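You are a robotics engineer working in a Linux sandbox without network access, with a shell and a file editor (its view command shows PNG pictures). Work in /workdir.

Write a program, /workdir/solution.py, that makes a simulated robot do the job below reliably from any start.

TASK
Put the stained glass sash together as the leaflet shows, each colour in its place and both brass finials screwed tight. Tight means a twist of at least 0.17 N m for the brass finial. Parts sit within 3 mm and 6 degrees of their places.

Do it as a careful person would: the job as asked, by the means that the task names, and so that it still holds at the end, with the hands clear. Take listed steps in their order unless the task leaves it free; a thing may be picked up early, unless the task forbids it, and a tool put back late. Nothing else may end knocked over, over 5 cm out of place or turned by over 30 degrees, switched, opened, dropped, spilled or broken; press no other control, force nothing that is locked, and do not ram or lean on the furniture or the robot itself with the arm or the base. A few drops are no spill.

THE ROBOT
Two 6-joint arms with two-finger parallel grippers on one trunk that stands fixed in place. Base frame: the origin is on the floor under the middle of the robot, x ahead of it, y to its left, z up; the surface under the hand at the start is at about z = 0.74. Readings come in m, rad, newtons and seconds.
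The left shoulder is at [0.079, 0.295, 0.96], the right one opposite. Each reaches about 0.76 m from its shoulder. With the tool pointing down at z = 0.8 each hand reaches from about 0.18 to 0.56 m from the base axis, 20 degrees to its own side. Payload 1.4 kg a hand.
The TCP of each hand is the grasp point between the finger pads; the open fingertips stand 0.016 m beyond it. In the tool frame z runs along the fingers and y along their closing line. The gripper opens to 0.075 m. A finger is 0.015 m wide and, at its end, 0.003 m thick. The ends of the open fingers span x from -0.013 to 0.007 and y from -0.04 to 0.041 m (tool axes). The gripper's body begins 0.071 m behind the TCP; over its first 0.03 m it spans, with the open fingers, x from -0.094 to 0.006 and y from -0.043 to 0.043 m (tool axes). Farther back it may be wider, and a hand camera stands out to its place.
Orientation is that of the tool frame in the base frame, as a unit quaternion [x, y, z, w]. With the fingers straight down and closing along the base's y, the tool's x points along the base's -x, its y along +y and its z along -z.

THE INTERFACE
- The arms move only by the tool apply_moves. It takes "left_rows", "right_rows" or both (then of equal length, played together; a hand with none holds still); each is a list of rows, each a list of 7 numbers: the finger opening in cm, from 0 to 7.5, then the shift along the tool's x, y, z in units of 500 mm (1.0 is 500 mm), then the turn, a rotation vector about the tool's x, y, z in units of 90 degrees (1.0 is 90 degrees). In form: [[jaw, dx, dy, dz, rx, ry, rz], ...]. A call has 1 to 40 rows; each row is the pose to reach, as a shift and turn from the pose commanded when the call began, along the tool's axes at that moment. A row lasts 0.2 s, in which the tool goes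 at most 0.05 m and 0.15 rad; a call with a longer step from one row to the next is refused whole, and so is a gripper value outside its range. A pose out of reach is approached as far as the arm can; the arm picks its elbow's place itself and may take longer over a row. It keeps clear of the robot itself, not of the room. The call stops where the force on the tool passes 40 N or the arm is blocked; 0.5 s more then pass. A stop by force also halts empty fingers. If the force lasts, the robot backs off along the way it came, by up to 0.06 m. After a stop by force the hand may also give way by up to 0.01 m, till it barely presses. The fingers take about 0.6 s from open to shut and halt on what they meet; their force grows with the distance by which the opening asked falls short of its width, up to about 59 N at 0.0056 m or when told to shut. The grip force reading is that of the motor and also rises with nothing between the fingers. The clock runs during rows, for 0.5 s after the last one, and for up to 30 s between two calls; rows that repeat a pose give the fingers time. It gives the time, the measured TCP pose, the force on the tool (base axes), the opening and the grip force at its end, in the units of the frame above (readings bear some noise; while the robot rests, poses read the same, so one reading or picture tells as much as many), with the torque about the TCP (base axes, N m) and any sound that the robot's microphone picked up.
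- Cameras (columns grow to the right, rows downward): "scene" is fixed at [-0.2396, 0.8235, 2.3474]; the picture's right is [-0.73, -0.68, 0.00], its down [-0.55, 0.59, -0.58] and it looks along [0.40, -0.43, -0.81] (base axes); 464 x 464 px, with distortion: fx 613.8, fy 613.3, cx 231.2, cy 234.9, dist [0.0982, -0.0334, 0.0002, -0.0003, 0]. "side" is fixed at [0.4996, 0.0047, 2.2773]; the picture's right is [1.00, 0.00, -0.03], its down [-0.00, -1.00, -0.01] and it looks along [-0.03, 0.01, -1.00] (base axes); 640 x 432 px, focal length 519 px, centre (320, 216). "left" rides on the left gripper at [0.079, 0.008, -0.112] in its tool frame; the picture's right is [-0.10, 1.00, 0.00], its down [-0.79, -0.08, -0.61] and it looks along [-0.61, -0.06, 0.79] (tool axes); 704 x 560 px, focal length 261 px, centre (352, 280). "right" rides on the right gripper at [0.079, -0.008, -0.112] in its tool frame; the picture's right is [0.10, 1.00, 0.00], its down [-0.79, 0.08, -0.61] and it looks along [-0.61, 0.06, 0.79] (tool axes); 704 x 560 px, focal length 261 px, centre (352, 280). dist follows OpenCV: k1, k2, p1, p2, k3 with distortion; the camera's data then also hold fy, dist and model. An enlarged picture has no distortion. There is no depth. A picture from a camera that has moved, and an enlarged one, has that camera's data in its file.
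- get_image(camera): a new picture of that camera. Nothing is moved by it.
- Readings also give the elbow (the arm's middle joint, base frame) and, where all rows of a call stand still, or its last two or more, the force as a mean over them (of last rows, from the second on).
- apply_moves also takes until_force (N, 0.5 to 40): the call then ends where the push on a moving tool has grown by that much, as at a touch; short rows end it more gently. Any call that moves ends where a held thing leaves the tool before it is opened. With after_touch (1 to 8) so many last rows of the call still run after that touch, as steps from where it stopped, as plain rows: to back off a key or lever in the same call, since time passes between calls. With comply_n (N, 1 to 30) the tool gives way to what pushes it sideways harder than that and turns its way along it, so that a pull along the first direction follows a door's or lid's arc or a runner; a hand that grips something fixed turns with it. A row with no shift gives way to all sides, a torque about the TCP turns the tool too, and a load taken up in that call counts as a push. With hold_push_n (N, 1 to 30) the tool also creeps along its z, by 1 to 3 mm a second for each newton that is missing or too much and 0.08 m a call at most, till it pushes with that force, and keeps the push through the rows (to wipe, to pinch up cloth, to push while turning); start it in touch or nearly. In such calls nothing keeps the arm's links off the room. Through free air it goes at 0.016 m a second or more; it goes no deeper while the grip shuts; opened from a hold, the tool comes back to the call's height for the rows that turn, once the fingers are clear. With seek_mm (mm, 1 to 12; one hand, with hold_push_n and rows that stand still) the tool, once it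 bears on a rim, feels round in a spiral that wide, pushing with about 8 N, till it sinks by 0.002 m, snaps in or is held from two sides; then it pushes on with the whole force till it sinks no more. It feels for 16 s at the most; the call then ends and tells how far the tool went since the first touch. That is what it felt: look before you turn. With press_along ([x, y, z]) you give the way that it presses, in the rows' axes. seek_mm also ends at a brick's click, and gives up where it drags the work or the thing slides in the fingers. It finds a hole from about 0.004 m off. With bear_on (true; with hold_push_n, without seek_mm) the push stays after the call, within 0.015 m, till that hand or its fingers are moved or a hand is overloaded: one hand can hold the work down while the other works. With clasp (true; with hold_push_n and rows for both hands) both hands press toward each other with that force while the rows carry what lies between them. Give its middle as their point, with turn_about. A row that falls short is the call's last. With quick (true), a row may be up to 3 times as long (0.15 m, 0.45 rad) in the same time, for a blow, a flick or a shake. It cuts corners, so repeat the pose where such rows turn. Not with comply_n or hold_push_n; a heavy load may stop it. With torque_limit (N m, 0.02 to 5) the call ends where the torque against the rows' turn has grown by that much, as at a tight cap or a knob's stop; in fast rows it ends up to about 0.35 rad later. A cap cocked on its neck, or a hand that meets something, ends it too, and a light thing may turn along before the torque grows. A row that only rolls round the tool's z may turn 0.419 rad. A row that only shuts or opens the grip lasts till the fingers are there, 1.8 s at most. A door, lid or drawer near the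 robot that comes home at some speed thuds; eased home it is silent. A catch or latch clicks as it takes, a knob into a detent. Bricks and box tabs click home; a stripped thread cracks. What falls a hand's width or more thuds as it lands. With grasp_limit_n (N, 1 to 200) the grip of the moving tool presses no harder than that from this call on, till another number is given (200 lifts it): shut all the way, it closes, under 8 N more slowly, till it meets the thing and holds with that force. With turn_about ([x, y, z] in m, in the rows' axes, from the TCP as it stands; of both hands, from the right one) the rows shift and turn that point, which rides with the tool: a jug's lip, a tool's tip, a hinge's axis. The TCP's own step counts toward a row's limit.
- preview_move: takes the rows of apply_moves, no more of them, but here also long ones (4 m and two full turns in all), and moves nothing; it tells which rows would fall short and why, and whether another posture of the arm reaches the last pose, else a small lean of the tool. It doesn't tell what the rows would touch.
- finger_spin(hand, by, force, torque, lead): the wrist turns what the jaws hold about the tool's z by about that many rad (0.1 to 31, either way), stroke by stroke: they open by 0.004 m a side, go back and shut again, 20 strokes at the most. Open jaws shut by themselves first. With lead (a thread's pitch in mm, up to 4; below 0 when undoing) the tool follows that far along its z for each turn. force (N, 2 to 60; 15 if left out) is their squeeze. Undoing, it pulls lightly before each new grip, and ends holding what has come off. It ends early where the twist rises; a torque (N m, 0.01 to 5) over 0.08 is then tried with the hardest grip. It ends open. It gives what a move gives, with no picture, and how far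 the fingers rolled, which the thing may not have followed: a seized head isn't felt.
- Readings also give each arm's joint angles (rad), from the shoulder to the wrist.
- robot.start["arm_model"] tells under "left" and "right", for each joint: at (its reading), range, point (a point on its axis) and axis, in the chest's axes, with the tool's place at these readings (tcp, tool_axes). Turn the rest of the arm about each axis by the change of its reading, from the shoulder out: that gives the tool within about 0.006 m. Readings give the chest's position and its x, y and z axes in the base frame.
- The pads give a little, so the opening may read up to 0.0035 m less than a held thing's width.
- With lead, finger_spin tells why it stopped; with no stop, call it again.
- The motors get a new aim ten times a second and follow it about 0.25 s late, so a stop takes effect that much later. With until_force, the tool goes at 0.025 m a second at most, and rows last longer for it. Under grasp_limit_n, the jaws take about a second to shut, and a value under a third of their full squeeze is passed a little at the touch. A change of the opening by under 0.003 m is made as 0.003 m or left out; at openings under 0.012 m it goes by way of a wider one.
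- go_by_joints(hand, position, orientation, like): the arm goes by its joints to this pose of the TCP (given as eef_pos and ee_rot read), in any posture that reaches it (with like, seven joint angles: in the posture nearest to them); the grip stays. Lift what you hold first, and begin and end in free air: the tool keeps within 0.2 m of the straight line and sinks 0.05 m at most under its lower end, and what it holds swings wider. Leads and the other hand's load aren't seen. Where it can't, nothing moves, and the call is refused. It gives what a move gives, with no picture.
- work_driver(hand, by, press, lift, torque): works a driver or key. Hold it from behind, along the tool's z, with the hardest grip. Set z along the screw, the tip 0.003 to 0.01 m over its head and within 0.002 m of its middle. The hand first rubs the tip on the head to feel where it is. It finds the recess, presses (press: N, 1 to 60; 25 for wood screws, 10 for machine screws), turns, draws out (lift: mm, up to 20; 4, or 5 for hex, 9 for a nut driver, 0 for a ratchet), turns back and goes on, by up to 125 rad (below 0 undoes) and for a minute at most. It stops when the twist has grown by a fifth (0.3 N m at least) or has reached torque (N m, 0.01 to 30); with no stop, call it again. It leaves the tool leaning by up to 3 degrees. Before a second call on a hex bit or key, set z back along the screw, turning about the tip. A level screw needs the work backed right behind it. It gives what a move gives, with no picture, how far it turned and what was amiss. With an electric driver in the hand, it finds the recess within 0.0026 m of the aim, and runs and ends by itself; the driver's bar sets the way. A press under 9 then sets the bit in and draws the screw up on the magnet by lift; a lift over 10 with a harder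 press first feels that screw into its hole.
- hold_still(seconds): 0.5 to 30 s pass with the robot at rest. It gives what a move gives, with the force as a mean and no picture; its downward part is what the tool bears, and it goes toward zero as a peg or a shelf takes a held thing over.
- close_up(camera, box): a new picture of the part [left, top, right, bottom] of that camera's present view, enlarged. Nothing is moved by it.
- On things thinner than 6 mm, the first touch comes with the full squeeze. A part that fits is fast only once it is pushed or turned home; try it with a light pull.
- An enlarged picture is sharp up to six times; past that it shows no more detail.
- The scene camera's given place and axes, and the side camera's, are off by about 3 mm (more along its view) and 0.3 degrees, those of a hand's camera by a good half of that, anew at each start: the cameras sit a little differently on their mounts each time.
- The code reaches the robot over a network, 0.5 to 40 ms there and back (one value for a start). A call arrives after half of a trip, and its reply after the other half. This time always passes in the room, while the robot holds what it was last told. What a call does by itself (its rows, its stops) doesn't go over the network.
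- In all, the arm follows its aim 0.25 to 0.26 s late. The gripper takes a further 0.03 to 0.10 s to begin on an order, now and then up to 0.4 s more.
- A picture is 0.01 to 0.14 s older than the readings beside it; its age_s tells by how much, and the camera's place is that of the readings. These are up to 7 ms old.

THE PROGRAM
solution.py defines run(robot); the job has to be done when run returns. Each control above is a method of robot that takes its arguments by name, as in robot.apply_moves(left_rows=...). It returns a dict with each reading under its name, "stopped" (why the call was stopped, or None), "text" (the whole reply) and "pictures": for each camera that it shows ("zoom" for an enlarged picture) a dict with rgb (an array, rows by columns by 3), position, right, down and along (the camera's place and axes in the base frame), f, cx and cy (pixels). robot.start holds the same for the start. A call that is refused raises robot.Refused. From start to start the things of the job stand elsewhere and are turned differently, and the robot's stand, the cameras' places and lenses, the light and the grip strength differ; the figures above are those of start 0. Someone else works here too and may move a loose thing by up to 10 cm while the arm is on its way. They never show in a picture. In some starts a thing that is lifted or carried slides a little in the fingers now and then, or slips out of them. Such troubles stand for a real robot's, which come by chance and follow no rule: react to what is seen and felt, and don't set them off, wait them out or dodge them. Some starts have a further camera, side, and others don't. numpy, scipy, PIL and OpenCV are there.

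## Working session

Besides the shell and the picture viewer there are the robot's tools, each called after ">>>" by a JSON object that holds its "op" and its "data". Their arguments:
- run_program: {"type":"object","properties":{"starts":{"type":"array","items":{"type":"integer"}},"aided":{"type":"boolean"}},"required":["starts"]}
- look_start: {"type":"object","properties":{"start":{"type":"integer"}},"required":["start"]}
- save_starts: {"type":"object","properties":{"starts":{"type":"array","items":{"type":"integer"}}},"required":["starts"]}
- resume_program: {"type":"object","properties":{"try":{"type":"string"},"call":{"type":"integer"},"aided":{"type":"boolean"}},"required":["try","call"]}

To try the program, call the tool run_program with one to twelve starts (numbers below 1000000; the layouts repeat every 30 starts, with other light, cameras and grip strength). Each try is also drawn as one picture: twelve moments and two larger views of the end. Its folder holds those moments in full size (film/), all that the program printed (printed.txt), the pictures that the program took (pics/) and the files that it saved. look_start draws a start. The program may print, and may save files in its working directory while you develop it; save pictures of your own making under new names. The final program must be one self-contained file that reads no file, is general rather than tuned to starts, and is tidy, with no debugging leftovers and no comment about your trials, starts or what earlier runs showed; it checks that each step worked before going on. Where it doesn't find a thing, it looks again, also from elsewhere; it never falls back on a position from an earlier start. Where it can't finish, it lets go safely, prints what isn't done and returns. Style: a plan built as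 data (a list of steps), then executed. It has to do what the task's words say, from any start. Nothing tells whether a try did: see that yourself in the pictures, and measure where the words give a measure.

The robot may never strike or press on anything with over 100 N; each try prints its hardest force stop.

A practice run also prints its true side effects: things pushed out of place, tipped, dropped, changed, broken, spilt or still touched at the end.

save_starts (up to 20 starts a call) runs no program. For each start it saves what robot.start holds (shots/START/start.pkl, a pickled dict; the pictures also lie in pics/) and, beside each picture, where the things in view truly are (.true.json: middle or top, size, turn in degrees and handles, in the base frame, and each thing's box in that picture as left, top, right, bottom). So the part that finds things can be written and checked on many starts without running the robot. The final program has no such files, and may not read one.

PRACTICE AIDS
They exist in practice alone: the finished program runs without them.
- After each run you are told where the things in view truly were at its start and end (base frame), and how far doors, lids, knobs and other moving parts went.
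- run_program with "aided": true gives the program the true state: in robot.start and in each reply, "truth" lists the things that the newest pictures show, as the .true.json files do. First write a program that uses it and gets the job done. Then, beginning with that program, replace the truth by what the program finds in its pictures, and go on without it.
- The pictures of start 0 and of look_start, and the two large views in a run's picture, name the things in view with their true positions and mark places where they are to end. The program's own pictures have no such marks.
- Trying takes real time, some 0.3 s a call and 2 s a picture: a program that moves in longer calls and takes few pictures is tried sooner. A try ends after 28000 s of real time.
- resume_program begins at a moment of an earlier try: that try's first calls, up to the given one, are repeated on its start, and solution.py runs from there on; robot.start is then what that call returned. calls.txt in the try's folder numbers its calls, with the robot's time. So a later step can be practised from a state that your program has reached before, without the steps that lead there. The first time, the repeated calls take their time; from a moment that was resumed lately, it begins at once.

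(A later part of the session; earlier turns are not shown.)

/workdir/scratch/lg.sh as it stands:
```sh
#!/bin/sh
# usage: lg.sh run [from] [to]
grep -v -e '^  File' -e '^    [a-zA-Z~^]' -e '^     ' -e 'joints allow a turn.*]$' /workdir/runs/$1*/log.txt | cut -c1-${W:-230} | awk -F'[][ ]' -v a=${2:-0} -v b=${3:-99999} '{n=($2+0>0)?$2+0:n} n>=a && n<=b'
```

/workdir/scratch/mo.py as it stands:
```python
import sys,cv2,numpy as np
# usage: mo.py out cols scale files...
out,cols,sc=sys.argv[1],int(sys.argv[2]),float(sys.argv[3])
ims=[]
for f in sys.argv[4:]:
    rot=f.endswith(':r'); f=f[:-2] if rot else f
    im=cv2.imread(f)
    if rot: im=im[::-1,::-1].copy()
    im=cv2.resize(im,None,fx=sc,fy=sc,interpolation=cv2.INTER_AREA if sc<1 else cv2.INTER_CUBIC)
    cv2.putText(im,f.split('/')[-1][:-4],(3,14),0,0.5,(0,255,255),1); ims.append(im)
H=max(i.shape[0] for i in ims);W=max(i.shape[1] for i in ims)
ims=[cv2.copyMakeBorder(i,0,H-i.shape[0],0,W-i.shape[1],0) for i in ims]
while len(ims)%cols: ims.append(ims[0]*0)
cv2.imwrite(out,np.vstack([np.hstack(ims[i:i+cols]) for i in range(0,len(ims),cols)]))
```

>>> {"op": "run_program", "data": {"starts": [263,273,287,347,271,351,352,355,358,364,369,372]}}

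```text
start 263: the program ran to its end; ended at 636 s after 370 calls; force stops 0; side effects: none; picture: runs/037_start263/film.png
truly, at the start (base frame, m): sash frame middle [0.652, 0.006, 0.837], turned 140.0 degrees; upright bar middle [0.449, 0.374, 0.828], turned -82.0 degrees; upright bar middle [0.519, 0.385, 0.828], turned -82.0 degrees; blue pane middle [0.374, 0.236, 0.778], turned -105.0 degrees; red pane middle [0.509, -0.285, 0.778], turned -73.0 degrees; blue pane middle [0.395, -0.32, 0.778], turned -73.0 degrees; yellow pane middle [0.452, -0.303, 0.778], turned -73.0 degrees; green pane middle [0.491, 0.205, 0.778], turned -105.0 degrees; yellow pane middle [0.433, 0.22, 0.778], turned -105.0 degrees; cross bar middle [0.355, 0.405, 0.747], turned -47.0 degrees; cross bar middle [0.415, -0.175, 0.747], turned -14.0 degrees; cross bar middle [0.665, -0.203, 0.747], turned 104.0 degrees; head rail middle [0.303, -0.192, 0.75], turned 82.0 degrees; brass finial middle [0.694, 0.252, 0.752], turned -58.0 degrees; brass finial middle [0.528, -0.185, 0.752], turned 36.0 degrees; mullion block middle [0.484, 0.379, 0.751], turned -82.0 degrees
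truly, at the end (base frame, m): sash frame middle [0.357, -0.022, 0.837], turned 82.0 degrees; upright bar middle [0.363, 0.021, 0.831], turned -99.0 degrees; upright bar middle [0.35, -0.066, 0.831], turned -98.0 degrees; blue pane middle [0.37, 0.063, 0.798], turned -99.0 degrees; red pane middle [0.356, -0.022, 0.798], turned 82.0 degrees; blue pane middle [0.394, -0.321, 0.778], turned -73.0 degrees; yellow pane middle [0.451, -0.303, 0.778], turned -73.0 degrees; green pane middle [0.491, 0.205, 0.778], turned -105.0 degrees; yellow pane middle [0.433, 0.22, 0.778], turned -105.0 degrees; cross bar middle [0.355, 0.405, 0.747], turned -47.0 degrees; cross bar middle [0.36, -0.499, 0.747], turned -4.0 degrees; cross bar middle [0.464, -0.414, 0.747], turned -130.0 degrees; head rail middle [0.459, 0.499, 0.75], turned 179.0 degrees; brass finial middle [0.402, -0.228, 0.752], turned -2.0 degrees; brass finial middle [0.328, -0.422, 0.752], turned -101.0 degrees; pane rack middle [0.433, 0.22, 0.75], turned -105.0 degrees
done 6 of 19 troubles 2 ['323:dropped red pane']

start 273: the program ran to its end; ended at 587 s after 335 calls; force stops 0; side effects: none; picture: runs/037_start273/film.png
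truly, at the start (base frame, m): sash frame middle [0.593, 0.056, 0.837], turned -24.0 degrees; upright bar middle [0.382, 0.425, 0.828], turned -100.0 degrees; upright bar middle [0.451, 0.413, 0.828], turned -100.0 degrees; blue pane middle [0.324, 0.286, 0.778], turned -88.0 degrees; red pane middle [0.395, -0.246, 0.778], turned -89.0 degrees; blue pane middle [0.275, -0.249, 0.778], turned -89.0 degrees; yellow pane middle [0.335, -0.248, 0.778], turned -89.0 degrees; green pane middle [0.444, 0.29, 0.778], turned -88.0 degrees; yellow pane middle [0.384, 0.288, 0.778], turned -88.0 degrees; cross bar middle [0.221, 0.352, 0.747], turned -152.0 degrees; cross bar middle [0.51, -0.121, 0.747], turned -116.0 degrees; cross bar middle [0.326, -0.388, 0.747], turned -176.0 degrees; head rail middle [0.294, 0.086, 0.75], turned 133.0 degrees; brass finial middle [0.292, 0.384, 0.752], turned 97.0 degrees; brass finial middle [0.483, -0.203, 0.752], turned -133.0 degrees; pane rack middle [0.384, 0.288, 0.75], turned -88.0 degrees
truly, at the end (base frame, m): sash frame middle [0.373, 0.011, 0.837], turned 90.0 degrees; upright bar middle [0.373, 0.054, 0.831], turned -91.0 degrees; upright bar middle [0.372, -0.033, 0.831], turned 90.0 degrees; blue pane middle [0.374, 0.098, 0.798], turned -90.0 degrees; red pane middle [0.373, 0.01, 0.798], turned -90.0 degrees; blue pane middle [0.275, -0.249, 0.778], turned -89.0 degrees; yellow pane middle [0.335, -0.248, 0.778], turned -89.0 degrees; green pane middle [0.448, 0.292, 0.778], turned -88.0 degrees; yellow pane middle [0.384, 0.288, 0.778], turned -88.0 degrees; cross bar middle [0.221, 0.352, 0.747], turned -152.0 degrees; cross bar middle [0.51, -0.121, 0.747], turned -116.0 degrees; cross bar middle [0.42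, -0.38, 0.747], turned 109.0 degrees; head rail middle [0.26, 0.02, 0.75], turned -94.0 degrees; brass finial middle [0.375, 0.525, 0.752], turned -174.0 degrees; brass finial middle [0.483, -0.203, 0.752], turned -133.0 degrees; pane rack middle [0.335, -0.248, 0.75], turned -89.0 degrees
done 6 of 19 troubles 2 ['284:dropped red pane']

start 287: the program ran to its end; ended at 848 s after 530 calls; force stops 0; side effects: none; picture: runs/037_start287/film.png
truly, at the start (base frame, m): sash frame middle [0.48, 0.0, 0.837], turned -90.0 degrees; upright bar middle [0.279, 0.266, 0.828], turned -60.0 degrees; upright bar middle [0.339, 0.302, 0.828], turned -60.0 degrees; blue pane middle [0.435, 0.281, 0.778], turned -105.0 degrees; red pane middle [0.416, -0.267, 0.778], turned -77.0 degrees; blue pane middle [0.299, -0.295, 0.778], turned -77.0 degrees; yellow pane middle [0.358, -0.281, 0.778], turned -77.0 degrees; green pane middle [0.551, 0.25, 0.778], turned -105.0 degrees; yellow pane middle [0.493, 0.266, 0.778], turned -105.0 degrees; cross bar middle [0.41, -0.016, 0.747], turned 77.0 degrees; cross bar middle [0.555, -0.099, 0.747], turned 89.0 degrees; cross bar middle [0.547, 0.011, 0.747], turned 92.0 degrees; head rail middle [0.311, -0.038, 0.75], turned 86.0 degrees; brass finial middle [0.665, 0.017, 0.752], turned -167.0 degrees; brass finial middle [0.401, -0.176, 0.752], turned -130.0 degrees; pane rack middle [0.358, -0.281, 0.75], turned -77.0 degrees
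truly, at the end (base frame, m): sash frame middle [0.328, 0.013, 0.837], turned -99.0 degrees; upright bar middle [0.32, -0.031, 0.831], turned -99.0 degrees; upright bar middle [0.335, 0.056, 0.831], turned -99.0 degrees; blue pane middle [0.341, 0.099, 0.798], turned 80.0 degrees; red pane middle [0.327, 0.013, 0.798], turned -99.0 degrees; blue pane middle [0.313, -0.073, 0.798], turned 81.0 degrees; yellow pane middle [0.335, -0.301, 0.778], turned -48.0 degrees; green pane middle [0.551, 0.25, 0.778], turned -105.0 degrees; yellow pane middle [0.493, 0.266, 0.778], turned -105.0 degrees; cross bar middle [0.41, -0.016, 0.747], turned 77.0 degrees; cross bar middle [0.555, -0.099, 0.747], turned 89.0 degrees; cross bar middle [0.313, -0.074, 0.834], turned -98.0 degrees; head rail middle [0.438, 0.46, 0.75], turned -180.0 degrees; brass finial middle [0.394, -0.482, 0.752], turned 126.0 degrees; brass finial middle [0.464, 0.128, 0.752], turned -28.0 degrees; pane rack middle [0.335, -0.301, 0.75], turned -47.0 degrees
done 8 of 19 troubles 2 ['485:dropped cross bar']

start 347: the program ran to its end; ended at 775 s after 453 calls; force stops 0; side effects: none; picture: runs/037_start347/film.png
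truly, at the start (base frame, m): sash frame middle [0.48, 0.0, 0.837], turned -90.0 degrees; upright bar middle [0.279, 0.266, 0.828], turned -60.0 degrees; upright bar middle [0.339, 0.302, 0.828], turned -60.0 degrees; blue pane middle [0.435, 0.281, 0.778], turned -105.0 degrees; red pane middle [0.416, -0.267, 0.778], turned -77.0 degrees; blue pane middle [0.299, -0.295, 0.778], turned -77.0 degrees; yellow pane middle [0.358, -0.281, 0.778], turned -77.0 degrees; green pane middle [0.551, 0.25, 0.778], turned -105.0 degrees; yellow pane middle [0.493, 0.266, 0.778], turned -105.0 degrees; cross bar middle [0.41, -0.016, 0.747], turned 77.0 degrees; cross bar middle [0.555, -0.099, 0.747], turned 89.0 degrees; cross bar middle [0.547, 0.011, 0.747], turned 92.0 degrees; head rail middle [0.311, -0.038, 0.75], turned 86.0 degrees; brass finial middle [0.665, 0.017, 0.752], turned -167.0 degrees; brass finial middle [0.401, -0.176, 0.752], turned -130.0 degrees; pane rack middle [0.358, -0.281, 0.75], turned -77.0 degrees
truly, at the end (base frame, m): sash frame middle [0.328, -0.001, 0.837], turned -100.0 degrees; upright bar middle [0.335, 0.042, 0.831], turned -100.0 degrees; upright bar middle [0.32, -0.045, 0.831], turned -100.0 degrees; blue pane middle [0.342, 0.085, 0.798], turned 80.0 degrees; red pane middle [0.327, -0.002, 0.798], turned 80.0 degrees; blue pane middle [0.298, -0.295, 0.778], turned -77.0 degrees; yellow pane middle [0.356, -0.281, 0.778], turned -77.0 degrees; green pane middle [0.509, 0.109, 0.778], turned -164.0 degrees; yellow pane middle [0.493, 0.167, 0.778], turned -164.0 degrees; cross bar middle [0.41, -0.016, 0.747], turned 77.0 degrees; cross bar middle [0.555, -0.099, 0.747], turned 89.0 degrees; cross bar middle [0.42,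 -0.381, 0.747], turned 4.0 degrees; head rail middle [0.438, 0.458, 0.75], turned -180.0 degrees; brass finial middle [0.393, -0.485, 0.752], turned 125.0 degrees; brass finial middle [0.401, -0.176, 0.752], turned -130.0 degrees; pane rack middle [0.493, 0.167, 0.75], turned -164.0 degrees
done 6 of 19 troubles 4 ["342:the red pane isn't where it was"]

start 271: the program ran to its end; ended at 923 s after 556 calls; force stops 0; side effects: none; picture: runs/037_start271/film.png
truly, at the start (base frame, m): sash frame middle [0.663, 0.039, 0.837], turned -59.0 degrees; upright bar middle [0.326, 0.428, 0.828], turned -103.0 degrees; upright bar middle [0.394, 0.412, 0.828], turned -103.0 degrees; blue pane middle [0.308, 0.287, 0.778], turned -90.0 degrees; red pane middle [0.489, -0.266, 0.778], turned -102.0 degrees; blue pane middle [0.372, -0.24, 0.778], turned -102.0 degrees; yellow pane middle [0.431, -0.253, 0.778], turned -102.0 degrees; green pane middle [0.428, 0.287, 0.778], turned -90.0 degrees; yellow pane middle [0.368, 0.287, 0.778], turned -90.0 degrees; cross bar middle [0.682, 0.268, 0.747], turned 8.0 degrees; cross bar middle [0.458, 0.06, 0.747], turned -138.0 degrees; cross bar middle [0.521, -0.027, 0.747], turned -85.0 degrees; head rail middle [0.304, 0.033, 0.75], turned -70.0 degrees; brass finial middle [0.613, 0.435, 0.752], turned -116.0 degrees; brass finial middle [0.433, -0.111, 0.752], turned 110.0 degrees; mullion block middle [0.36, 0.42, 0.751], turned -103.0 degrees
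truly, at the end (base frame, m): sash frame middle [0.338, 0.028, 0.837], turned -88.0 degrees; upright bar middle [0.337, 0.071, 0.831], turned 92.0 degrees; upright bar middle [0.34, -0.016, 0.831], turned 92.0 degrees; blue pane middle [0.336, 0.116, 0.798], turned -88.0 degrees; red pane middle [0.338, 0.028, 0.798], turned -88.0 degrees; blue pane middle [0.34, -0.06, 0.798], turned -88.0 degrees; yellow pane middle [0.428, -0.252, 0.778], turned -102.0 degrees; green pane middle [0.428, 0.287, 0.778], turned -90.0 degrees; yellow pane middle [0.368, 0.287, 0.778], turned -90.0 degrees; cross bar middle [0.541, 0.3, 0.747], turned 40.0 degrees; cross bar middle [0.321, 0.559, 0.747], turned -114.0 degrees; cross bar middle [0.42, -0.36, 0.747], turned -13.0 degrees; head rail middle [0.438, -0.439, 0.75], turned 172.0 degrees; brass finial middle [0.613, 0.435, 0.752], turned -116.0 degrees; brass finial middle [0.361, -0.527, 0.752], turned -6.0 degrees; pane rack middle [0.428, -0.252, 0.75], turned -102.0 degrees
done 7 of 19 troubles 4 ["407:the blue pane isn't where it was"]

start 351: the program ran to its end; ended at 583 s after 348 calls; force stops 0; side effects: none; picture: runs/037_start351/film.png
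truly, at the start (base frame, m): sash frame middle [0.597, 0.034, 0.837], turned 145.0 degrees; upright bar middle [0.358, 0.386, 0.828], turned -74.0 degrees; upright bar middle [0.425, 0.405, 0.828], turned -74.0 degrees; blue pane middle [0.382, 0.243, 0.778], turned -88.0 degrees; red pane middle [0.487, -0.238, 0.778], turned -73.0 degrees; blue pane middle [0.372, -0.273, 0.778], turned -73.0 degrees; yellow pane middle [0.43, -0.256, 0.778], turned -73.0 degrees; green pane middle [0.502, 0.246, 0.778], turned -88.0 degrees; yellow pane middle [0.442, 0.245, 0.778], turned -88.0 degrees; cross bar middle [0.608, 0.253, 0.747], turned -97.0 degrees; cross bar middle [0.382, 0.153, 0.747], turned 33.0 degrees; cross bar middle [0.319, -0.132, 0.747], turned 88.0 degrees; head rail middle [0.275, 0.091, 0.75], turned 95.0 degrees; brass finial middle [0.251, 0.29, 0.752], turned 169.0 degrees; brass finial middle [0.583, -0.312, 0.752], turned 178.0 degrees; pane rack middle [0.442, 0.245, 0.75], turned -88.0 degrees
truly, at the end (base frame, m): sash frame middle [0.38, 0.002, 0.837], turned 90.0 degrees; upright bar middle [0.38, -0.041, 0.831], turned 90.0 degrees; upright bar middle [0.38, 0.045, 0.831], turned -90.0 degrees; blue pane middle [0.379, 0.09, 0.798], turned -90.0 degrees; red pane middle [0.487, -0.238, 0.778], turned -73.0 degrees; blue pane middle [0.372, -0.273, 0.778], turned -73.0 degrees; yellow pane middle [0.43, -0.256, 0.778], turned -73.0 degrees; green pane middle [0.502, 0.247, 0.778], turned -88.0 degrees; yellow pane middle [0.442, 0.245, 0.778], turned -88.0 degrees; cross bar middle [0.566, 0.349, 0.747], turned 175.0 degrees; cross bar middle [0.341, 0.541, 0.747], turned -153.0 degrees; cross bar middle [0.398, -0.438, 0.747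], turned -94.0 degrees; head rail middle [0.457, -0.542, 0.75], turned 6.0 degrees; brass finial middle [0.277, 0.231, 0.752], turned 25.0 degrees; brass finial middle [0.583, -0.312, 0.752], turned 178.0 degrees; pane rack middle [0.442, 0.245, 0.75], turned -88.0 degrees
done 5 of 19 troubles 4 ['299:dropped blue pane']

start 352: the program ran to its end; ended at 662 s after 355 calls; force stops 0; side effects: none; picture: runs/037_start352/film.png
truly, at the start (base frame, m): sash frame middle [0.603, -0.065, 0.837], turned -6.0 degrees; upright bar middle [0.439, 0.362, 0.828], turned -86.0 degrees; upright bar middle [0.509, 0.367, 0.828], turned -86.0 degrees; blue pane middle [0.411, 0.234, 0.778], turned -109.0 degrees; red pane middle [0.471, -0.27, 0.778], turned -72.0 degrees; blue pane middle [0.357, -0.307, 0.778], turned -72.0 degrees; yellow pane middle [0.414, -0.289, 0.778], turned -72.0 degrees; green pane middle [0.525, 0.195, 0.778], turned -109.0 degrees; yellow pane middle [0.468, 0.215, 0.778], turned -109.0 degrees; cross bar middle [0.262, 0.317, 0.747], turned 96.0 degrees; cross bar middle [0.6, 0.088, 0.747], turned -116.0 degrees; cross bar middle [0.502, -0.152, 0.747], turned -11.0 degrees; head rail middle [0.346, -0.046, 0.75], turned 107.0 degrees; brass finial middle [0.273, 0.241, 0.752], turned 114.0 degrees; brass finial middle [0.337, -0.392, 0.752], turned 88.0 degrees; pane rack middle [0.468, 0.215, 0.75], turned -109.0 degrees
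truly, at the end (base frame, m): sash frame middle [0.344, -0.039, 0.837], turned -90.0 degrees; upright bar middle [0.344, -0.083, 0.831], turned 89.0 degrees; upright bar middle [0.344, 0.005, 0.831], turned 90.0 degrees; blue pane middle [0.41, 0.158, 0.753], turned -96.0 degrees; red pane middle [0.345, -0.039, 0.798], turned 90.0 degrees; blue pane middle [0.344, 0.048, 0.798], turned 90.0 degrees; yellow pane middle [0.452, -0.286, 0.778], turned -101.0 degrees; green pane middle [0.525, 0.195, 0.778], turned -109.0 degrees; yellow pane middle [0.468, 0.215, 0.778], turned -109.0 degrees; cross bar middle [0.262, 0.317, 0.747], turned 96.0 degrees; cross bar middle [0.38, 0.458, 0.747], turned 153.0 degrees; cross bar middle [0.42, -0.418, 0.747], turned 72.0 degrees; head rail middle [0.402, -0.56, 0.75], turned -35.0 degrees; brass finial middle [0.273, 0.241, 0.752], turned 114.0 degrees; brass finial middle [0.337, -0.392, 0.752], turned 88.0 degrees; pane rack middle [0.468, 0.215, 0.75], turned -109.0 degrees
done 6 of 19 troubles 4 ['Lost("the blue pane isn\'t where it was")']

start 355: the program ran to its end; ended at 927 s after 551 calls; force stops 0; side effects: none; picture: runs/037_start355/film.png
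truly, at the start (base frame, m): sash frame middle [0.593, 0.028, 0.837], turned -67.0 degrees; upright bar middle [0.385, 0.441, 0.828], turned -106.0 degrees; upright bar middle [0.452, 0.422, 0.828], turned -106.0 degrees; blue pane middle [0.412, 0.313, 0.778], turned -93.0 degrees; red pane middle [0.57, -0.294, 0.778], turned -122.0 degrees; blue pane middle [0.468, -0.231, 0.778], turned -122.0 degrees; yellow pane middle [0.519, -0.262, 0.778], turned -122.0 degrees; green pane middle [0.532, 0.307, 0.778], turned -93.0 degrees; yellow pane middle [0.472, 0.31, 0.778], turned -93.0 degrees; cross bar middle [0.435, 0.11, 0.747], turned 0.0 degrees; cross bar middle [0.33, 0.192, 0.747], turned 3.0 degrees; cross bar middle [0.443, -0.093, 0.747], turned 79.0 degrees; head rail middle [0.318, -0.076, 0.75], turned -90.0 degrees; brass finial middle [0.646, 0.403, 0.752], turned 8.0 degrees; brass finial middle [0.384, -0.185, 0.752], turned -169.0 degrees; pane rack middle [0.472, 0.31, 0.75], turned -93.0 degrees
truly, at the end (base frame, m): sash frame middle [0.324, 0.0, 0.837], turned -90.0 degrees; upright bar middle [0.324, 0.044, 0.831], turned 89.0 degrees; upright bar middle [0.323, -0.043, 0.831], turned 90.0 degrees; blue pane middle [0.324, 0.087, 0.798], turned 89.0 degrees; red pane middle [0.324, 0.0, 0.798], turned -91.0 degrees; blue pane middle [0.323, -0.086, 0.798], turned -90.0 degrees; yellow pane middle [0.514, -0.26, 0.778], turned -122.0 degrees; green pane middle [0.531, 0.307, 0.778], turned -93.0 degrees; yellow pane middle [0.472, 0.31, 0.778], turned -93.0 degrees; cross bar middle [0.323, -0.087, 0.834], turned 90.0 degrees; cross bar middle [0.42, 0.099, 0.747], turned -77.0 degrees; cross bar middle [0.32, 0.559, 0.747], turned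 -126.0 degrees; head rail middle [0.463, -0.5, 0.75], turned -168.0 degrees; brass finial middle [0.426, 0.202, 0.752], turned -48.0 degrees; brass finial middle [0.373, -0.32, 0.752], turned 117.0 degrees; pane rack middle [0.514, -0.26, 0.75], turned -122.0 degrees
done 8 of 19 troubles 4 ['511:dropped cross bar']

start 358: the program ran to its end; ended at 926 s after 598 calls; force stops 0; side effects: none; picture: runs/037_start358/film.png
truly, at the start (base frame, m): sash frame middle [0.485, 0.071, 0.837], turned -95.0 degrees; upright bar middle [0.342, 0.418, 0.828], turned -98.0 degrees; upright bar middle [0.411, 0.409, 0.828], turned -98.0 degrees; blue pane middle [0.465, 0.309, 0.778], turned -94.0 degrees; red pane middle [0.538, -0.162, 0.778], turned -69.0 degrees; blue pane middle [0.425, -0.204, 0.778], turned -69.0 degrees; yellow pane middle [0.482, -0.183, 0.778], turned -69.0 degrees; green pane middle [0.584, 0.301, 0.778], turned -94.0 degrees; yellow pane middle [0.524, 0.305, 0.778], turned -94.0 degrees; cross bar middle [0.625, -0.029, 0.747], turned 112.0 degrees; cross bar middle [0.342, -0.022, 0.747], turned 164.0 degrees; cross bar middle [0.324, -0.14, 0.747], turned -154.0 degrees; head rail middle [0.356, 0.198, 0.75], turned -94.0 degrees; brass finial middle [0.7, 0.231, 0.752], turned -179.0 degrees; brass finial middle [0.64, 0.043, 0.752], turned -4.0 degrees; mullion block middle [0.377, 0.414, 0.751], turned -98.0 degrees
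truly, at the end (base frame, m): sash frame middle [0.347, 0.037, 0.837], turned -90.0 degrees; upright bar middle [0.347, 0.081, 0.831], turned 90.0 degrees; upright bar middle [0.346, -0.007, 0.831], turned 90.0 degrees; blue pane middle [0.346, -0.051, 0.798], turned -90.0 degrees; red pane middle [0.347, 0.038, 0.798], turned 89.0 degrees; blue pane middle [0.347, 0.125, 0.798], turned -90.0 degrees; yellow pane middle [0.48, -0.184, 0.778], turned -70.0 degrees; green pane middle [0.577, 0.301, 0.778], turned -94.0 degrees; yellow pane middle [0.517, 0.305, 0.778], turned -94.0 degrees; cross bar middle [0.34, 0.54, 0.747], turned 160.0 degrees; cross bar middle [0.346, -0.051, 0.834], turned -91.0 degrees; cross bar middle [0.44, -0.339, 0.747], turned -124.0 degrees; head rail middle [0.518, 0.521, 0.75], turned -58.0 degrees; brass finial middle [0.7, 0.231, 0.752], turned -179.0 degrees; brass finial middle [0.35, -0.281, 0.752], turned -45.0 degrees; pane rack middle [0.48, -0.184, 0.75], turned -70.0 degrees
done 8 of 19 troubles 4 ['560:dropped cross bar']

start 364: the program ran to its end; ended at 909 s after 552 calls; force stops 0; side effects: none; picture: runs/037_start364/film.png
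truly, at the start (base frame, m): sash frame middle [0.511, -0.037, 0.837], turned -83.0 degrees; upright bar middle [0.371, 0.38, 0.828], turned -80.0 degrees; upright bar middle [0.44, 0.392, 0.828], turned -80.0 degrees; blue pane middle [0.492, 0.201, 0.778], turned -86.0 degrees; red pane middle [0.534, -0.303, 0.778], turned -105.0 degrees; blue pane middle [0.418, -0.271, 0.778], turned -105.0 degrees; yellow pane middle [0.476, -0.287, 0.778], turned -105.0 degrees; green pane middle [0.612, 0.21, 0.778], turned -86.0 degrees; yellow pane middle [0.552, 0.205, 0.778], turned -86.0 degrees; cross bar middle [0.364, 0.193, 0.747], turned -69.0 degrees; cross bar middle [0.257, -0.15, 0.747], turned 87.0 degrees; cross bar middle [0.69, 0.09, 0.747], turned 132.0 degrees; head rail middle [0.311, -0.081, 0.75], turned -86.0 degrees; brass finial middle [0.694, 0.276, 0.752], turned -36.0 degrees; brass finial middle [0.412, -0.169, 0.752], turned -134.0 degrees; mullion block middle [0.406, 0.386, 0.751], turned -80.0 degrees
truly, at the end (base frame, m): sash frame middle [0.375, 0.076, 0.837], turned -90.0 degrees; upright bar middle [0.375, 0.032, 0.831], turned 91.0 degrees; upright bar middle [0.374, 0.12, 0.831], turned -87.0 degrees; blue pane middle [0.374, 0.163, 0.798], turned -90.0 degrees; red pane middle [0.375, 0.076, 0.798], turned -90.0 degrees; blue pane middle [0.376, -0.012, 0.798], turned 91.0 degrees; yellow pane middle [0.473, -0.286, 0.778], turned -105.0 degrees; green pane middle [0.59, 0.227, 0.778], turned -71.0 degrees; yellow pane middle [0.533, 0.208, 0.778], turned -71.0 degrees; cross bar middle [0.359, 0.522, 0.747], turned 0.0 degrees; cross bar middle [0.257, -0.15, 0.747], turned 87.0 degrees; cross bar middle [0.546, -0.166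, 0.747], turned 116.0 degrees; head rail middle [0.4, -0.478, 0.75], turned -41.0 degrees; brass finial middle [0.448, 0.305, 0.752], turned 115.0 degrees; brass finial middle [0.412, -0.169, 0.752], turned -134.0 degrees; pane rack middle [0.533, 0.208, 0.75], turned -71.0 degrees
done 7 of 19 troubles 3 ["401:the blue pane isn't where it was"]

start 369: the program ran to its end; ended at 791 s after 511 calls; force stops 0; side effects: none; picture: runs/037_start369/film.png
truly, at the start (base frame, m): sash frame middle [0.564, 0.254, 0.837], turned 1.0 degrees; upright bar middle [0.343, 0.518, 0.828], turned -92.0 degrees; upright bar middle [0.413, 0.516, 0.828], turned -92.0 degrees; blue pane middle [0.439, 0.391, 0.778], turned -89.0 degrees; red pane middle [0.652, -0.137, 0.778], turned -88.0 degrees; blue pane middle [0.532, -0.141, 0.778], turned -88.0 degrees; yellow pane middle [0.592, -0.139, 0.778], turned -88.0 degrees; green pane middle [0.559, 0.393, 0.778], turned -89.0 degrees; yellow pane middle [0.499, 0.392, 0.778], turned -89.0 degrees; cross bar middle [0.341, 0.354, 0.747], turned 100.0 degrees; cross bar middle [0.62, 0.045, 0.747], turned 63.0 degrees; cross bar middle [0.265, -0.063, 0.747], turned 47.0 degrees; head rail middle [0.43, 0.021, 0.75], turned -80.0 degrees; brass finial middle [0.404, 0.593, 0.752], turned 60.0 degrees; brass finial middle [0.255, 0.2, 0.752], turned 85.0 degrees; pane rack middle [0.499, 0.392, 0.75], turned -89.0 degrees
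truly, at the end (base frame, m): sash frame middle [0.347, -0.026, 0.837], turned -80.0 degrees; upright bar middle [0.34, 0.018, 0.831], turned 99.0 degrees; upright bar middle [0.354, -0.069, 0.831], turned 99.0 degrees; blue pane middle [0.44, 0.408, 0.778], turned 78.0 degrees; red pane middle [0.347, -0.025, 0.798], turned -81.0 degrees; blue pane middle [0.332, 0.061, 0.798], turned -80.0 degrees; yellow pane middle [0.514, -0.21, 0.778], turned -102.0 degrees; green pane middle [0.557, 0.383, 0.778], turned -102.0 degrees; yellow pane middle [0.503, 0.398, 0.778], turned -102.0 degrees; cross bar middle [0.341, 0.354, 0.747], turned 100.0 degrees; cross bar middle [0.418, -0.424, 0.747], turned -93.0 degrees; cross bar middle [0.338, -0.299, 0.747], turned 62.0 degrees; head rail middle [0.399, 0.158, 0.75], turned -54.0 degrees; brass finial middle [0.281, -0.051, 0.752], turned -16.0 degrees; brass finial middle [0.255, 0.2, 0.752], turned 85.0 degrees; pane rack middle [0.513, -0.21, 0.75], turned -102.0 degrees
done 6 of 19 troubles 2 ['308:dropped red pane']

start 372: the program ran to its end; ended at 1031 s after 523 calls; force stops 0; side effects: none; picture: runs/037_start372/film.png
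truly, at the start (base frame, m): sash frame middle [0.674, 0.068, 0.837], turned -18.0 degrees; upright bar middle [0.442, 0.526, 0.828], turned -98.0 degrees; upright bar middle [0.512, 0.517, 0.828], turned -98.0 degrees; blue pane middle [0.374, 0.383, 0.778], turned -97.0 degrees; red pane middle [0.573, -0.184, 0.778], turned -91.0 degrees; blue pane middle [0.453, -0.183, 0.778], turned -91.0 degrees; yellow pane middle [0.513, -0.184, 0.778], turned -91.0 degrees; green pane middle [0.493, 0.369, 0.778], turned -97.0 degrees; yellow pane middle [0.433, 0.376, 0.778], turned -97.0 degrees; cross bar middle [0.563, 0.227, 0.747], turned 172.0 degrees; cross bar middle [0.448, 0.055, 0.747], turned -40.0 degrees; cross bar middle [0.342, -0.218, 0.747], turned -8.0 degrees; head rail middle [0.445, -0.085, 0.75], turned 8.0 degrees; brass finial middle [0.358, 0.517, 0.752], turned 159.0 degrees; brass finial middle [0.313, -0.165, 0.752], turned 28.0 degrees; pane rack middle [0.433, 0.376, 0.75], turned -97.0 degrees
truly, at the end (base frame, m): sash frame middle [0.324, 0.062, 0.837], turned -90.0 degrees; upright bar middle [0.324, 0.106, 0.831], turned 90.0 degrees; upright bar middle [0.324, 0.018, 0.831], turned 90.0 degrees; blue pane middle [0.324, 0.15, 0.798], turned 90.0 degrees; red pane middle [0.324, 0.062, 0.798], turned -90.0 degrees; blue pane middle [0.323, -0.026, 0.798], turned 90.0 degrees; yellow pane middle [0.502, -0.188, 0.778], turned -93.0 degrees; green pane middle [0.492, 0.37, 0.778], turned -96.0 degrees; yellow pane middle [0.432, 0.376, 0.778], turned -96.0 degrees; cross bar middle [0.563, 0.227, 0.747], turned 172.0 degrees; cross bar middle [0.465, 0.012, 0.747], turned -54.0 degrees; cross bar middle [0.324, -0.026, 0.834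], turned 90.0 degrees; head rail middle [0.4, -0.42, 0.75], turned 15.0 degrees; brass finial middle [0.358, 0.517, 0.752], turned 159.0 degrees; brass finial middle [0.436, -0.308, 0.752], turned 168.0 degrees; pane rack middle [0.5, -0.188, 0.75], turned -93.0 degrees
done 8 of 19 troubles 4 ['476:dropped cross bar']
```

```bash
cd /workdir
for n in 263 273 287 347 271 352 364; do echo == $n; grep "DROP\|###\|CARRY\|hunt\|END" runs/037_start$n/log.txt | grep -v "    at" | awk '/DROP/{p=1} p' | cut -c1-140 | head -16; done
```

```text
== 263
[138 259s w575] DROP upright after 0.14 [487.21 271.46 939.54]
[139 260s w577] ### Couldn't set in the upright at -43.7 mm yet: dropped upright.
[180 334s w728] CARRY upright to (44,-10,-193)
[322 556s w1071] DROP red pane after 0.13 [ 479.28 -173.93  871.28]
[323 558s w1072] ### Couldn't set in the red pane at 0 mm yet: dropped red pane.
[337 584s w1132]   hunt red pane True 55 [ 408.88 -143.37  775.18] [0.12 0.03 0.99]
[370 636s w1197] END 6 {'go_by_joints': [5, 7.3, 0], 'apply_moves': [244, 519.3700000000001, 1615], 'get_image': [24, 19.38, 0], 'close_up':
== 273
[134 243s w572] DROP upright after 0.21 [445.19 282.31 978.37]
[135 244s w573] ### Couldn't set in the upright at 43.7 mm yet: dropped upright.
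[151 276s w654]   hunt upright True 49 24 13 9 [427.92 190.33 756.3 ] [-0.01 -1.   -0.06]
[189 343s w739] CARRY cross bar to (42,-38,-71)
[283 491s w987] DROP red pane after 0.06 [ 409.81 -216.07  853.57]
[284 492s w988] ### Couldn't set in the red pane at 0 mm yet: dropped red pane.
[299 530s w1065]   hunt red pane True 49 [ 410.64 -217.01  777.95] [-0.  0.  1.]
[335 586s w1141] END 6 {'go_by_joints': [6, 4.83, 0], 'apply_moves': [209, 487.46999999999974, 1465], 'get_image': [25, 22.130000000000003, 
== 287
[256 408s w904] DROP red pane after 0.05 [ 425.08 -224.54  836.14]
[257 409s w905] ### Couldn't set in the red pane at 0 mm yet: dropped red pane.
[272 441s w977]   hunt red pane True 66 [ 455.78 -206.85  744.01] [-0.    0.99  0.11]
[272 441s w988] CARRY rack to (34,-30,-227)
[287 479s w1022] CARRY finial to (46,11,62)
[302 508s w1072] CARRY red pane to (48,-15,-62)
[317 535s w1103] CARRY red pane to (41,-16,-240)
[484 771s w1440] DROP cross bar after 0.13 [ 436.58 -277.11  830.08]
[485 772s w1440] ### Couldn't set in the cross bar at -87.4 mm yet: dropped cross bar.
[530 848s w1542] END 8 {'go_by_joints': [8, 6.5600000000000005, 0], 'apply_moves': [355, 755.8999999999999, 2132], 'get_image': [21, 16.7200
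== 347
[116 201s w506] DROP upright after 0.12 [329.97 214.71 951.82]
[117 202s w507] ### Couldn't set in the upright at -43.7 mm yet: dropped upright.
[138 238s w611]   hunt upright True 16 67 13 20 [329.93 214.64 822.6 ] [-0. -0.  1.]
[143 259s w629] ### Couldn't set in the upright at -43.7 mm yet: the upright isn't where it was.
[284 504s w1066] DROP red pane after 0.12 [ 437.58 -180.83  876.68]
[285 505s w1067] ### Couldn't set in the red pane at 0 mm yet: dropped red pane.
[300 538s w1133]   hunt red pane True 48 [ 412.02 -239.85  761.21] [-0.  1. -0.]
[300 538s w1137] CARRY rack to (49,17,15)
[316 578s w1171] CARRY red pane to (45,-12,88)
[342 618s w1218] ### Couldn't set in the red pane at 0 mm yet: the red pane isn't where it was.
[453 775s w1459] END 6 {'go_by_joints': [6, 8.969999999999999, 0], 'apply_moves': [286, 660.0200000000004, 1928], 'get_image': [27, 21.56, 0
== 271
[235 388s w814] DROP blue pane after 0.08 [338.6  264.26 866.56]
[236 388s w816] ### Couldn't set in the blue pane at 87.4 mm yet: dropped blue pane.
[249 419s w892]   hunt blue pane False 24 [337.86 263.55 779.73] [0.04 0.   1.  ]
[256 437s w927]   hunt blue pane True 59 [338.1  263.54 777.47] [0.02 0.   1.  ]
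[351 582s w1143] DROP blue pane after 0.09 [ 404.42 -177.38  869.41]
[352 583s w1144] ### Couldn't set in the blue pane at -87.4 mm yet: dropped blue pane.
[364 610s w1198]   hunt blue pane True 42 [ 352.32 -157.18  755.77] [0.   0.91 0.41]
[364 610s w1203] CARRY blue pane to (46,-17,-168)
[379 642s w1227] ### Couldn't set in the blue pane at -87.4 mm yet: the blue pane isn't where it was.
[392 671s w1277]   hunt blue pane True 59 [ 369.26 -156.27  746.54] [-0.    0.99  0.15]
[392 671s w1280] CARRY blue pane to (45,-17,-170)
[407 701s w1302] ### Couldn't set in the blue pane at -87.4 mm yet: the blue pane isn't where it was.
[418 720s w1336]   hunt blue pane True 62 [ 428.83 -140.39  740.99] [0. 1. 0.]
[418 720s w1341] CARRY blue pane to (50,-15,-142)
[433 752s w1365] CARRY blue pane to (47,-13,-257)
[556 923s w1601] END 7 {'go_by_joints': [6, 9.030000000000001, 0], 'apply_moves': [352, 741.0299999999995, 2325], 'get_image': [34, 30.09, 0
== 352
[176 302s w663] DROP blue pane after 0.14 [436.75 146.9  913.64]
[177 304s w664] ### Couldn't set in the blue pane at 87.4 mm yet: dropped blue pane.
[191 337s w734]   hunt blue pane True 53 [410.42 170.38 756.59] [-0.12  0.94  0.33]
[263 450s w958] CARRY rack to (45,-29,78)
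[279 503s w1006] CARRY frame to (35,-4,90)
[295 532s w1055] CARRY blue pane to (53,-1,-204)
[297 537s w1065] ### Couldn't set in the blue pane at -87.4 mm yet: the blue pane isn't where it was.
[311 569s w1119]   hunt blue pane True 51 [409.94 167.25 754.27] [-0.34  0.94 -0.  ]
[311 569s w1127] CARRY blue pane to (48,8,-190)
[326 605s w1151] ### Couldn't set in the blue pane at -87.4 mm yet: the blue pane isn't where it was.
[338 626s w1196]   hunt blue pane True 50 [410.06 163.23 753.57] [-0.31  0.95  0.  ]
[338 626s w1200] CARRY blue pane to (48,6,-187)
[355 662s w1227] ### Couldn't set in the blue pane at -87.4 mm yet: the blue pane isn't where it was.
    def _(old,s,way): log('CARRY',way.body,'to',xy(way.goal)); old(s,way); log('  down at',xy(way.body.pose()))
[355 662s w1227] END 6 {'go_by_joints': [7, 7.449999999999999, 0], 'apply_moves': [228, 520.8500000000001, 1635], 'get_image': [27, 25.00999
== 364
[159 272s w606] DROP upright after 0.06 [434.68 338.05 889.32]
[160 273s w607] ### Couldn't set in the upright at 43.7 mm yet: dropped upright.
[172 294s w652] CARRY upright to (48,-8,-191)
[355 572s w1140] DROP blue pane after 0.19 [ 454.65 -120.61  911.42]
[356 573s w1141] ### Couldn't set in the blue pane at -87.4 mm yet: dropped blue pane.
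[371 607s w1205]   hunt blue pane True 46 [423.74 -30.47 754.81] [0.   0.9  0.43]
[371 607s w1207] CARRY head rail to (40,-48,-221)
[387 648s w1264] CARRY blue pane to (51,-3,-91)
[401 669s w1289] ### Couldn't set in the blue pane at -87.4 mm yet: the blue pane isn't where it was.
[414 696s w1328]   hunt blue pane False 25 [444.57 -31.21 745.26] [-0.    1.    0.08]
[423 718s w1354]   hunt blue pane True 62 [446.05 -32.14 741.54] [-0.  1.  0.]
[423 718s w1357] CARRY blue pane to (52,-5,-135)
[438 746s w1378] CARRY blue pane to (33,-53,-76)
[552 909s w1591] END 7 {'go_by_joints': [8, 8.43, 0], 'apply_moves': [360, 798.16, 2351], 'get_image': [33, 26.530000000000005, 0], 'close_u
```

```bash
cd /workdir; sh scratch/lg.sh 037_start352 295 356 2>/dev/null | head -5; awk -F'[][ ]' '$2>=311 && $2<=355' runs/037_start352/log.txt | cut -c1-150 | head -50; sed -n 311,328p runs/037_start352/calls.txt | cut -c1-220; ls runs/037_start352 | grep "jpg" | tr '\n' ' '
```

```text
[295 532s w1055]   look l frame 0.67 d[-2.6 -0.3  0.  -0.   0.  -0.2]
[295 532s w1055]   down at (34,-4,90)
[295 532s w1055] CARRY blue pane to (53,-1,-204)
[295 532s w1055] take blue pane left hand grasp [  5.  17.  32.  88. -20. -20.]  at [41.  17.1 75.7]
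[297 537s w1065]   LOST l blue pane 0.06/0.07/0.06/0.10 d[-0.  0.  0.  0.  0.  0.]
[311 569s w1119]   hunt blue pane True 51 [409.94 167.25 754.27] [-0.34  0.94 -0.  ]
[311 569s w1127] site (34,-4,90) bad 0 2s bluL~ bluR bluR bluR
[311 569s w1127] CARRY blue pane to (48,8,-190)
[312 584s w1132] take blue pane left hand grasp [   1.   22.   31.   38. -104.  104.] rough at [41.  16.7 75.4]
[314 587s w1135]   look l blue pane 0.64 d[-0.3 -0.1  0.6  0.  -0.   0. ]
[316 588s w1138]   look l blue pane 0.63 d[ 0.  0. -0.  0.  0.  0.]
[317 590s w1138]   settle 0 [0.72 0.44 0.82] -> [0.72 0.44 0.82] [-0.05  0.03  0.17]
[318 590s w1139]   width 0.0 force 46
[326 605s w1151]   LOST l blue pane 0.00/0.00/0.00/0.00 d[0. 0. 0. 0. 0. 0.]
[326 605s w1151] ### Couldn't set in the blue pane at -87.4 mm yet: the blue pane isn't where it was.
[326 605s w1151]     at install > fetch > prepare > carry > set_down > locate
[330 610s w1163]   LOST lr blue pane 0.00/0.00/0.00/0.00 d[0. 0. 0. 0. 0. 0.]
[332 617s w1169]  overview left hand 0.64 ['blue pane']
[335 626s w1179]  overview left hand 0.63 ['blue pane']
[336 626s w1181]  overview right hand 0.57 ['blue pane']
[338 626s w1196]   hunt blue pane True 50 [410.06 163.23 753.57] [-0.31  0.95  0.  ]
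[338 626s w1200] site (34,-4,90) bad 0 2s bluR~ bluR bluR bluR
[338 626s w1200] CARRY blue pane to (48,6,-187)
[339 639s w1203] take blue pane right hand grasp [   1.   22.   31.   38. -104.  104.] rough at [41.  16.3 75.4]
[341 645s w1209]   look r blue pane 0.65 d[-0.1 -0.   0.6  0.  -0.   0. ]
[343 647s w1212]   look r blue pane 0.65 d[0. 0. 0. 0. 0. 0.]
[346 650s w1214]   settle 2 [-1.55  0.72 -0.84] -> [-0.97  0.23 -0.62] [-0.08 -0.02  0.29]
[347 651s w1214]   width 0.0 force 46
[355 662s w1227]   LOST r blue pane 0.00/0.00/0.00/0.00 d[-0.  0.  0.  0.  0.  0.]
[355 662s w1227] ### Couldn't set in the blue pane at -87.4 mm yet: the blue pane isn't where it was.
[355 662s w1227]     at install > fetch > prepare > carry > set_down > locate
[355 662s w1227] Traceback (most recent call last):
[355 662s w1227] END 6 {'go_by_joints': [7, 7.449999999999999, 0], 'apply_moves': [228, 520.8500000000001, 1635], 'get_image': [27, 25.009999999999998
311 576.5 s close_up
312 583.8 s apply_moves
313 586.6 s apply_moves
314 586.6 s close_up
315 588.4 s apply_moves
316 588.5 s close_up
317 589.7 s apply_moves
318 590.5 s apply_moves
319 591.3 s apply_moves
320 598.3 s apply_moves
321 599.8 s apply_moves
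322 601.4 s apply_moves
323 602.1 s apply_moves
324 602.9 s apply_moves
325 604.6 s apply_moves
326 604.6 s close_up
327 606.8 s go_by_joints
328 609.8 s apply_moves
h0191_0.jpg h0191_1.jpg h0311_0.jpg h0311_1.jpg h0338_0.jpg h0338_1.jpg o0182_0.jpg o0182_1.jpg o0297_0.jpg o0302_0.jpg o0302_1.jpg o0326_0.jpg o0330_0.jpg o0330_1.jpg o0355_0.jpg v0003.jpg v0024.jpg v0030.jpg v0032.jpg v0034.jpg v0036.jpg v0038.jpg v0040.jpg v0185.jpg v0188.jpg v0189.jpg v0305.jpg v0308.jpg v0309.jpg v0332.jpg v0335.jpg v0336.jpg 
```

```bash
cd /workdir/runs/037_start352; python /workdir/scratch/mo.py /workdir/scratch/a.png 3 0.7 h0191_0.jpg h0191_1.jpg o0297_0.jpg h0311_0.jpg h0311_1.jpg h0338_1.jpg; cd /workdir; awk -F'[][ ]' '$2>=364 && $2<=420' runs/037_start271/log.txt | grep -v "overview\|site\| at install" | cut -c1-130 | head -40
```

```text
[364 610s w1198]   hunt blue pane True 42 [ 352.32 -157.18  755.77] [0.   0.91 0.41]
[364 610s w1203] CARRY blue pane to (46,-17,-168)
[365 624s w1207] take blue pane right hand grasp [ -1.  22.  33.  86.  31. -31.] rough at [ 35.2 -15.7  75.6]
[367 626s w1211]   look r blue pane 0.69 d[ 0.4  0.1 -0.5 -0.   0.2  0.1]
[369 628s w1213]   look r blue pane 0.66 d[ 0.  -0.  -0.1 -0.  -0.  -0. ]
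[370 630s w1214]   settle 0 [ 0.37 -0.25 -1.14] -> [ 0.37 -0.25 -1.14] [ 0.2   0.11 -0.06]
[371 630s w1215]   width 0.0 force 41
[379 642s w1227]   LOST r blue pane 0.00/0.00/0.00/0.00 d[0. 0. 0. 0. 0. 0.]
[379 642s w1227] ### Couldn't set in the blue pane at -87.4 mm yet: the blue pane isn't where it was.
[382 649s w1242]   LOST lr blue pane 0.00/0.00/0.00/0.00 d[0. 0. 0. 0. 0. 0.]
[392 671s w1277]   hunt blue pane True 59 [ 369.26 -156.27  746.54] [-0.    0.99  0.15]
[392 671s w1280] CARRY blue pane to (45,-17,-170)
[393 684s w1284] take blue pane right hand grasp [ -1.  22.  33.  89.  16. -16.] rough at [ 36.9 -15.6  74.7]
[395 686s w1286]   look r blue pane 0.62 d[ 0.4  0.1 -0.2 -0.   0.  -0. ]
[397 688s w1288]   look r blue pane 0.63 d[-0.1  0.  -0.  -0.   0.   0. ]
[398 689s w1289]   settle 0 [-0.12  0.24  0.76] -> [-0.12  0.24  0.76] [ 0.05 -0.14 -0.13]
[399 690s w1290]   width 0.0 force 42
[407 701s w1302]   LOST r blue pane 0.06/0.07/0.06/0.07 d[0. 0. 0. 0. 0. 0.]
[407 701s w1302] ### Couldn't set in the blue pane at -87.4 mm yet: the blue pane isn't where it was.
[411 708s w1311]   LOST lr blue pane 0.04/0.03/0.04/0.03 d[0. 0. 0. 0. 0. 0.]
[418 720s w1336]   hunt blue pane True 62 [ 428.83 -140.39  740.99] [0. 1. 0.]
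[418 720s w1341] CARRY blue pane to (50,-15,-142)
[419 733s w1345] take blue pane right hand grasp [-1. 22. 32. 90. -0. -0.] rough at [ 42.9 -14.   74.1]
```

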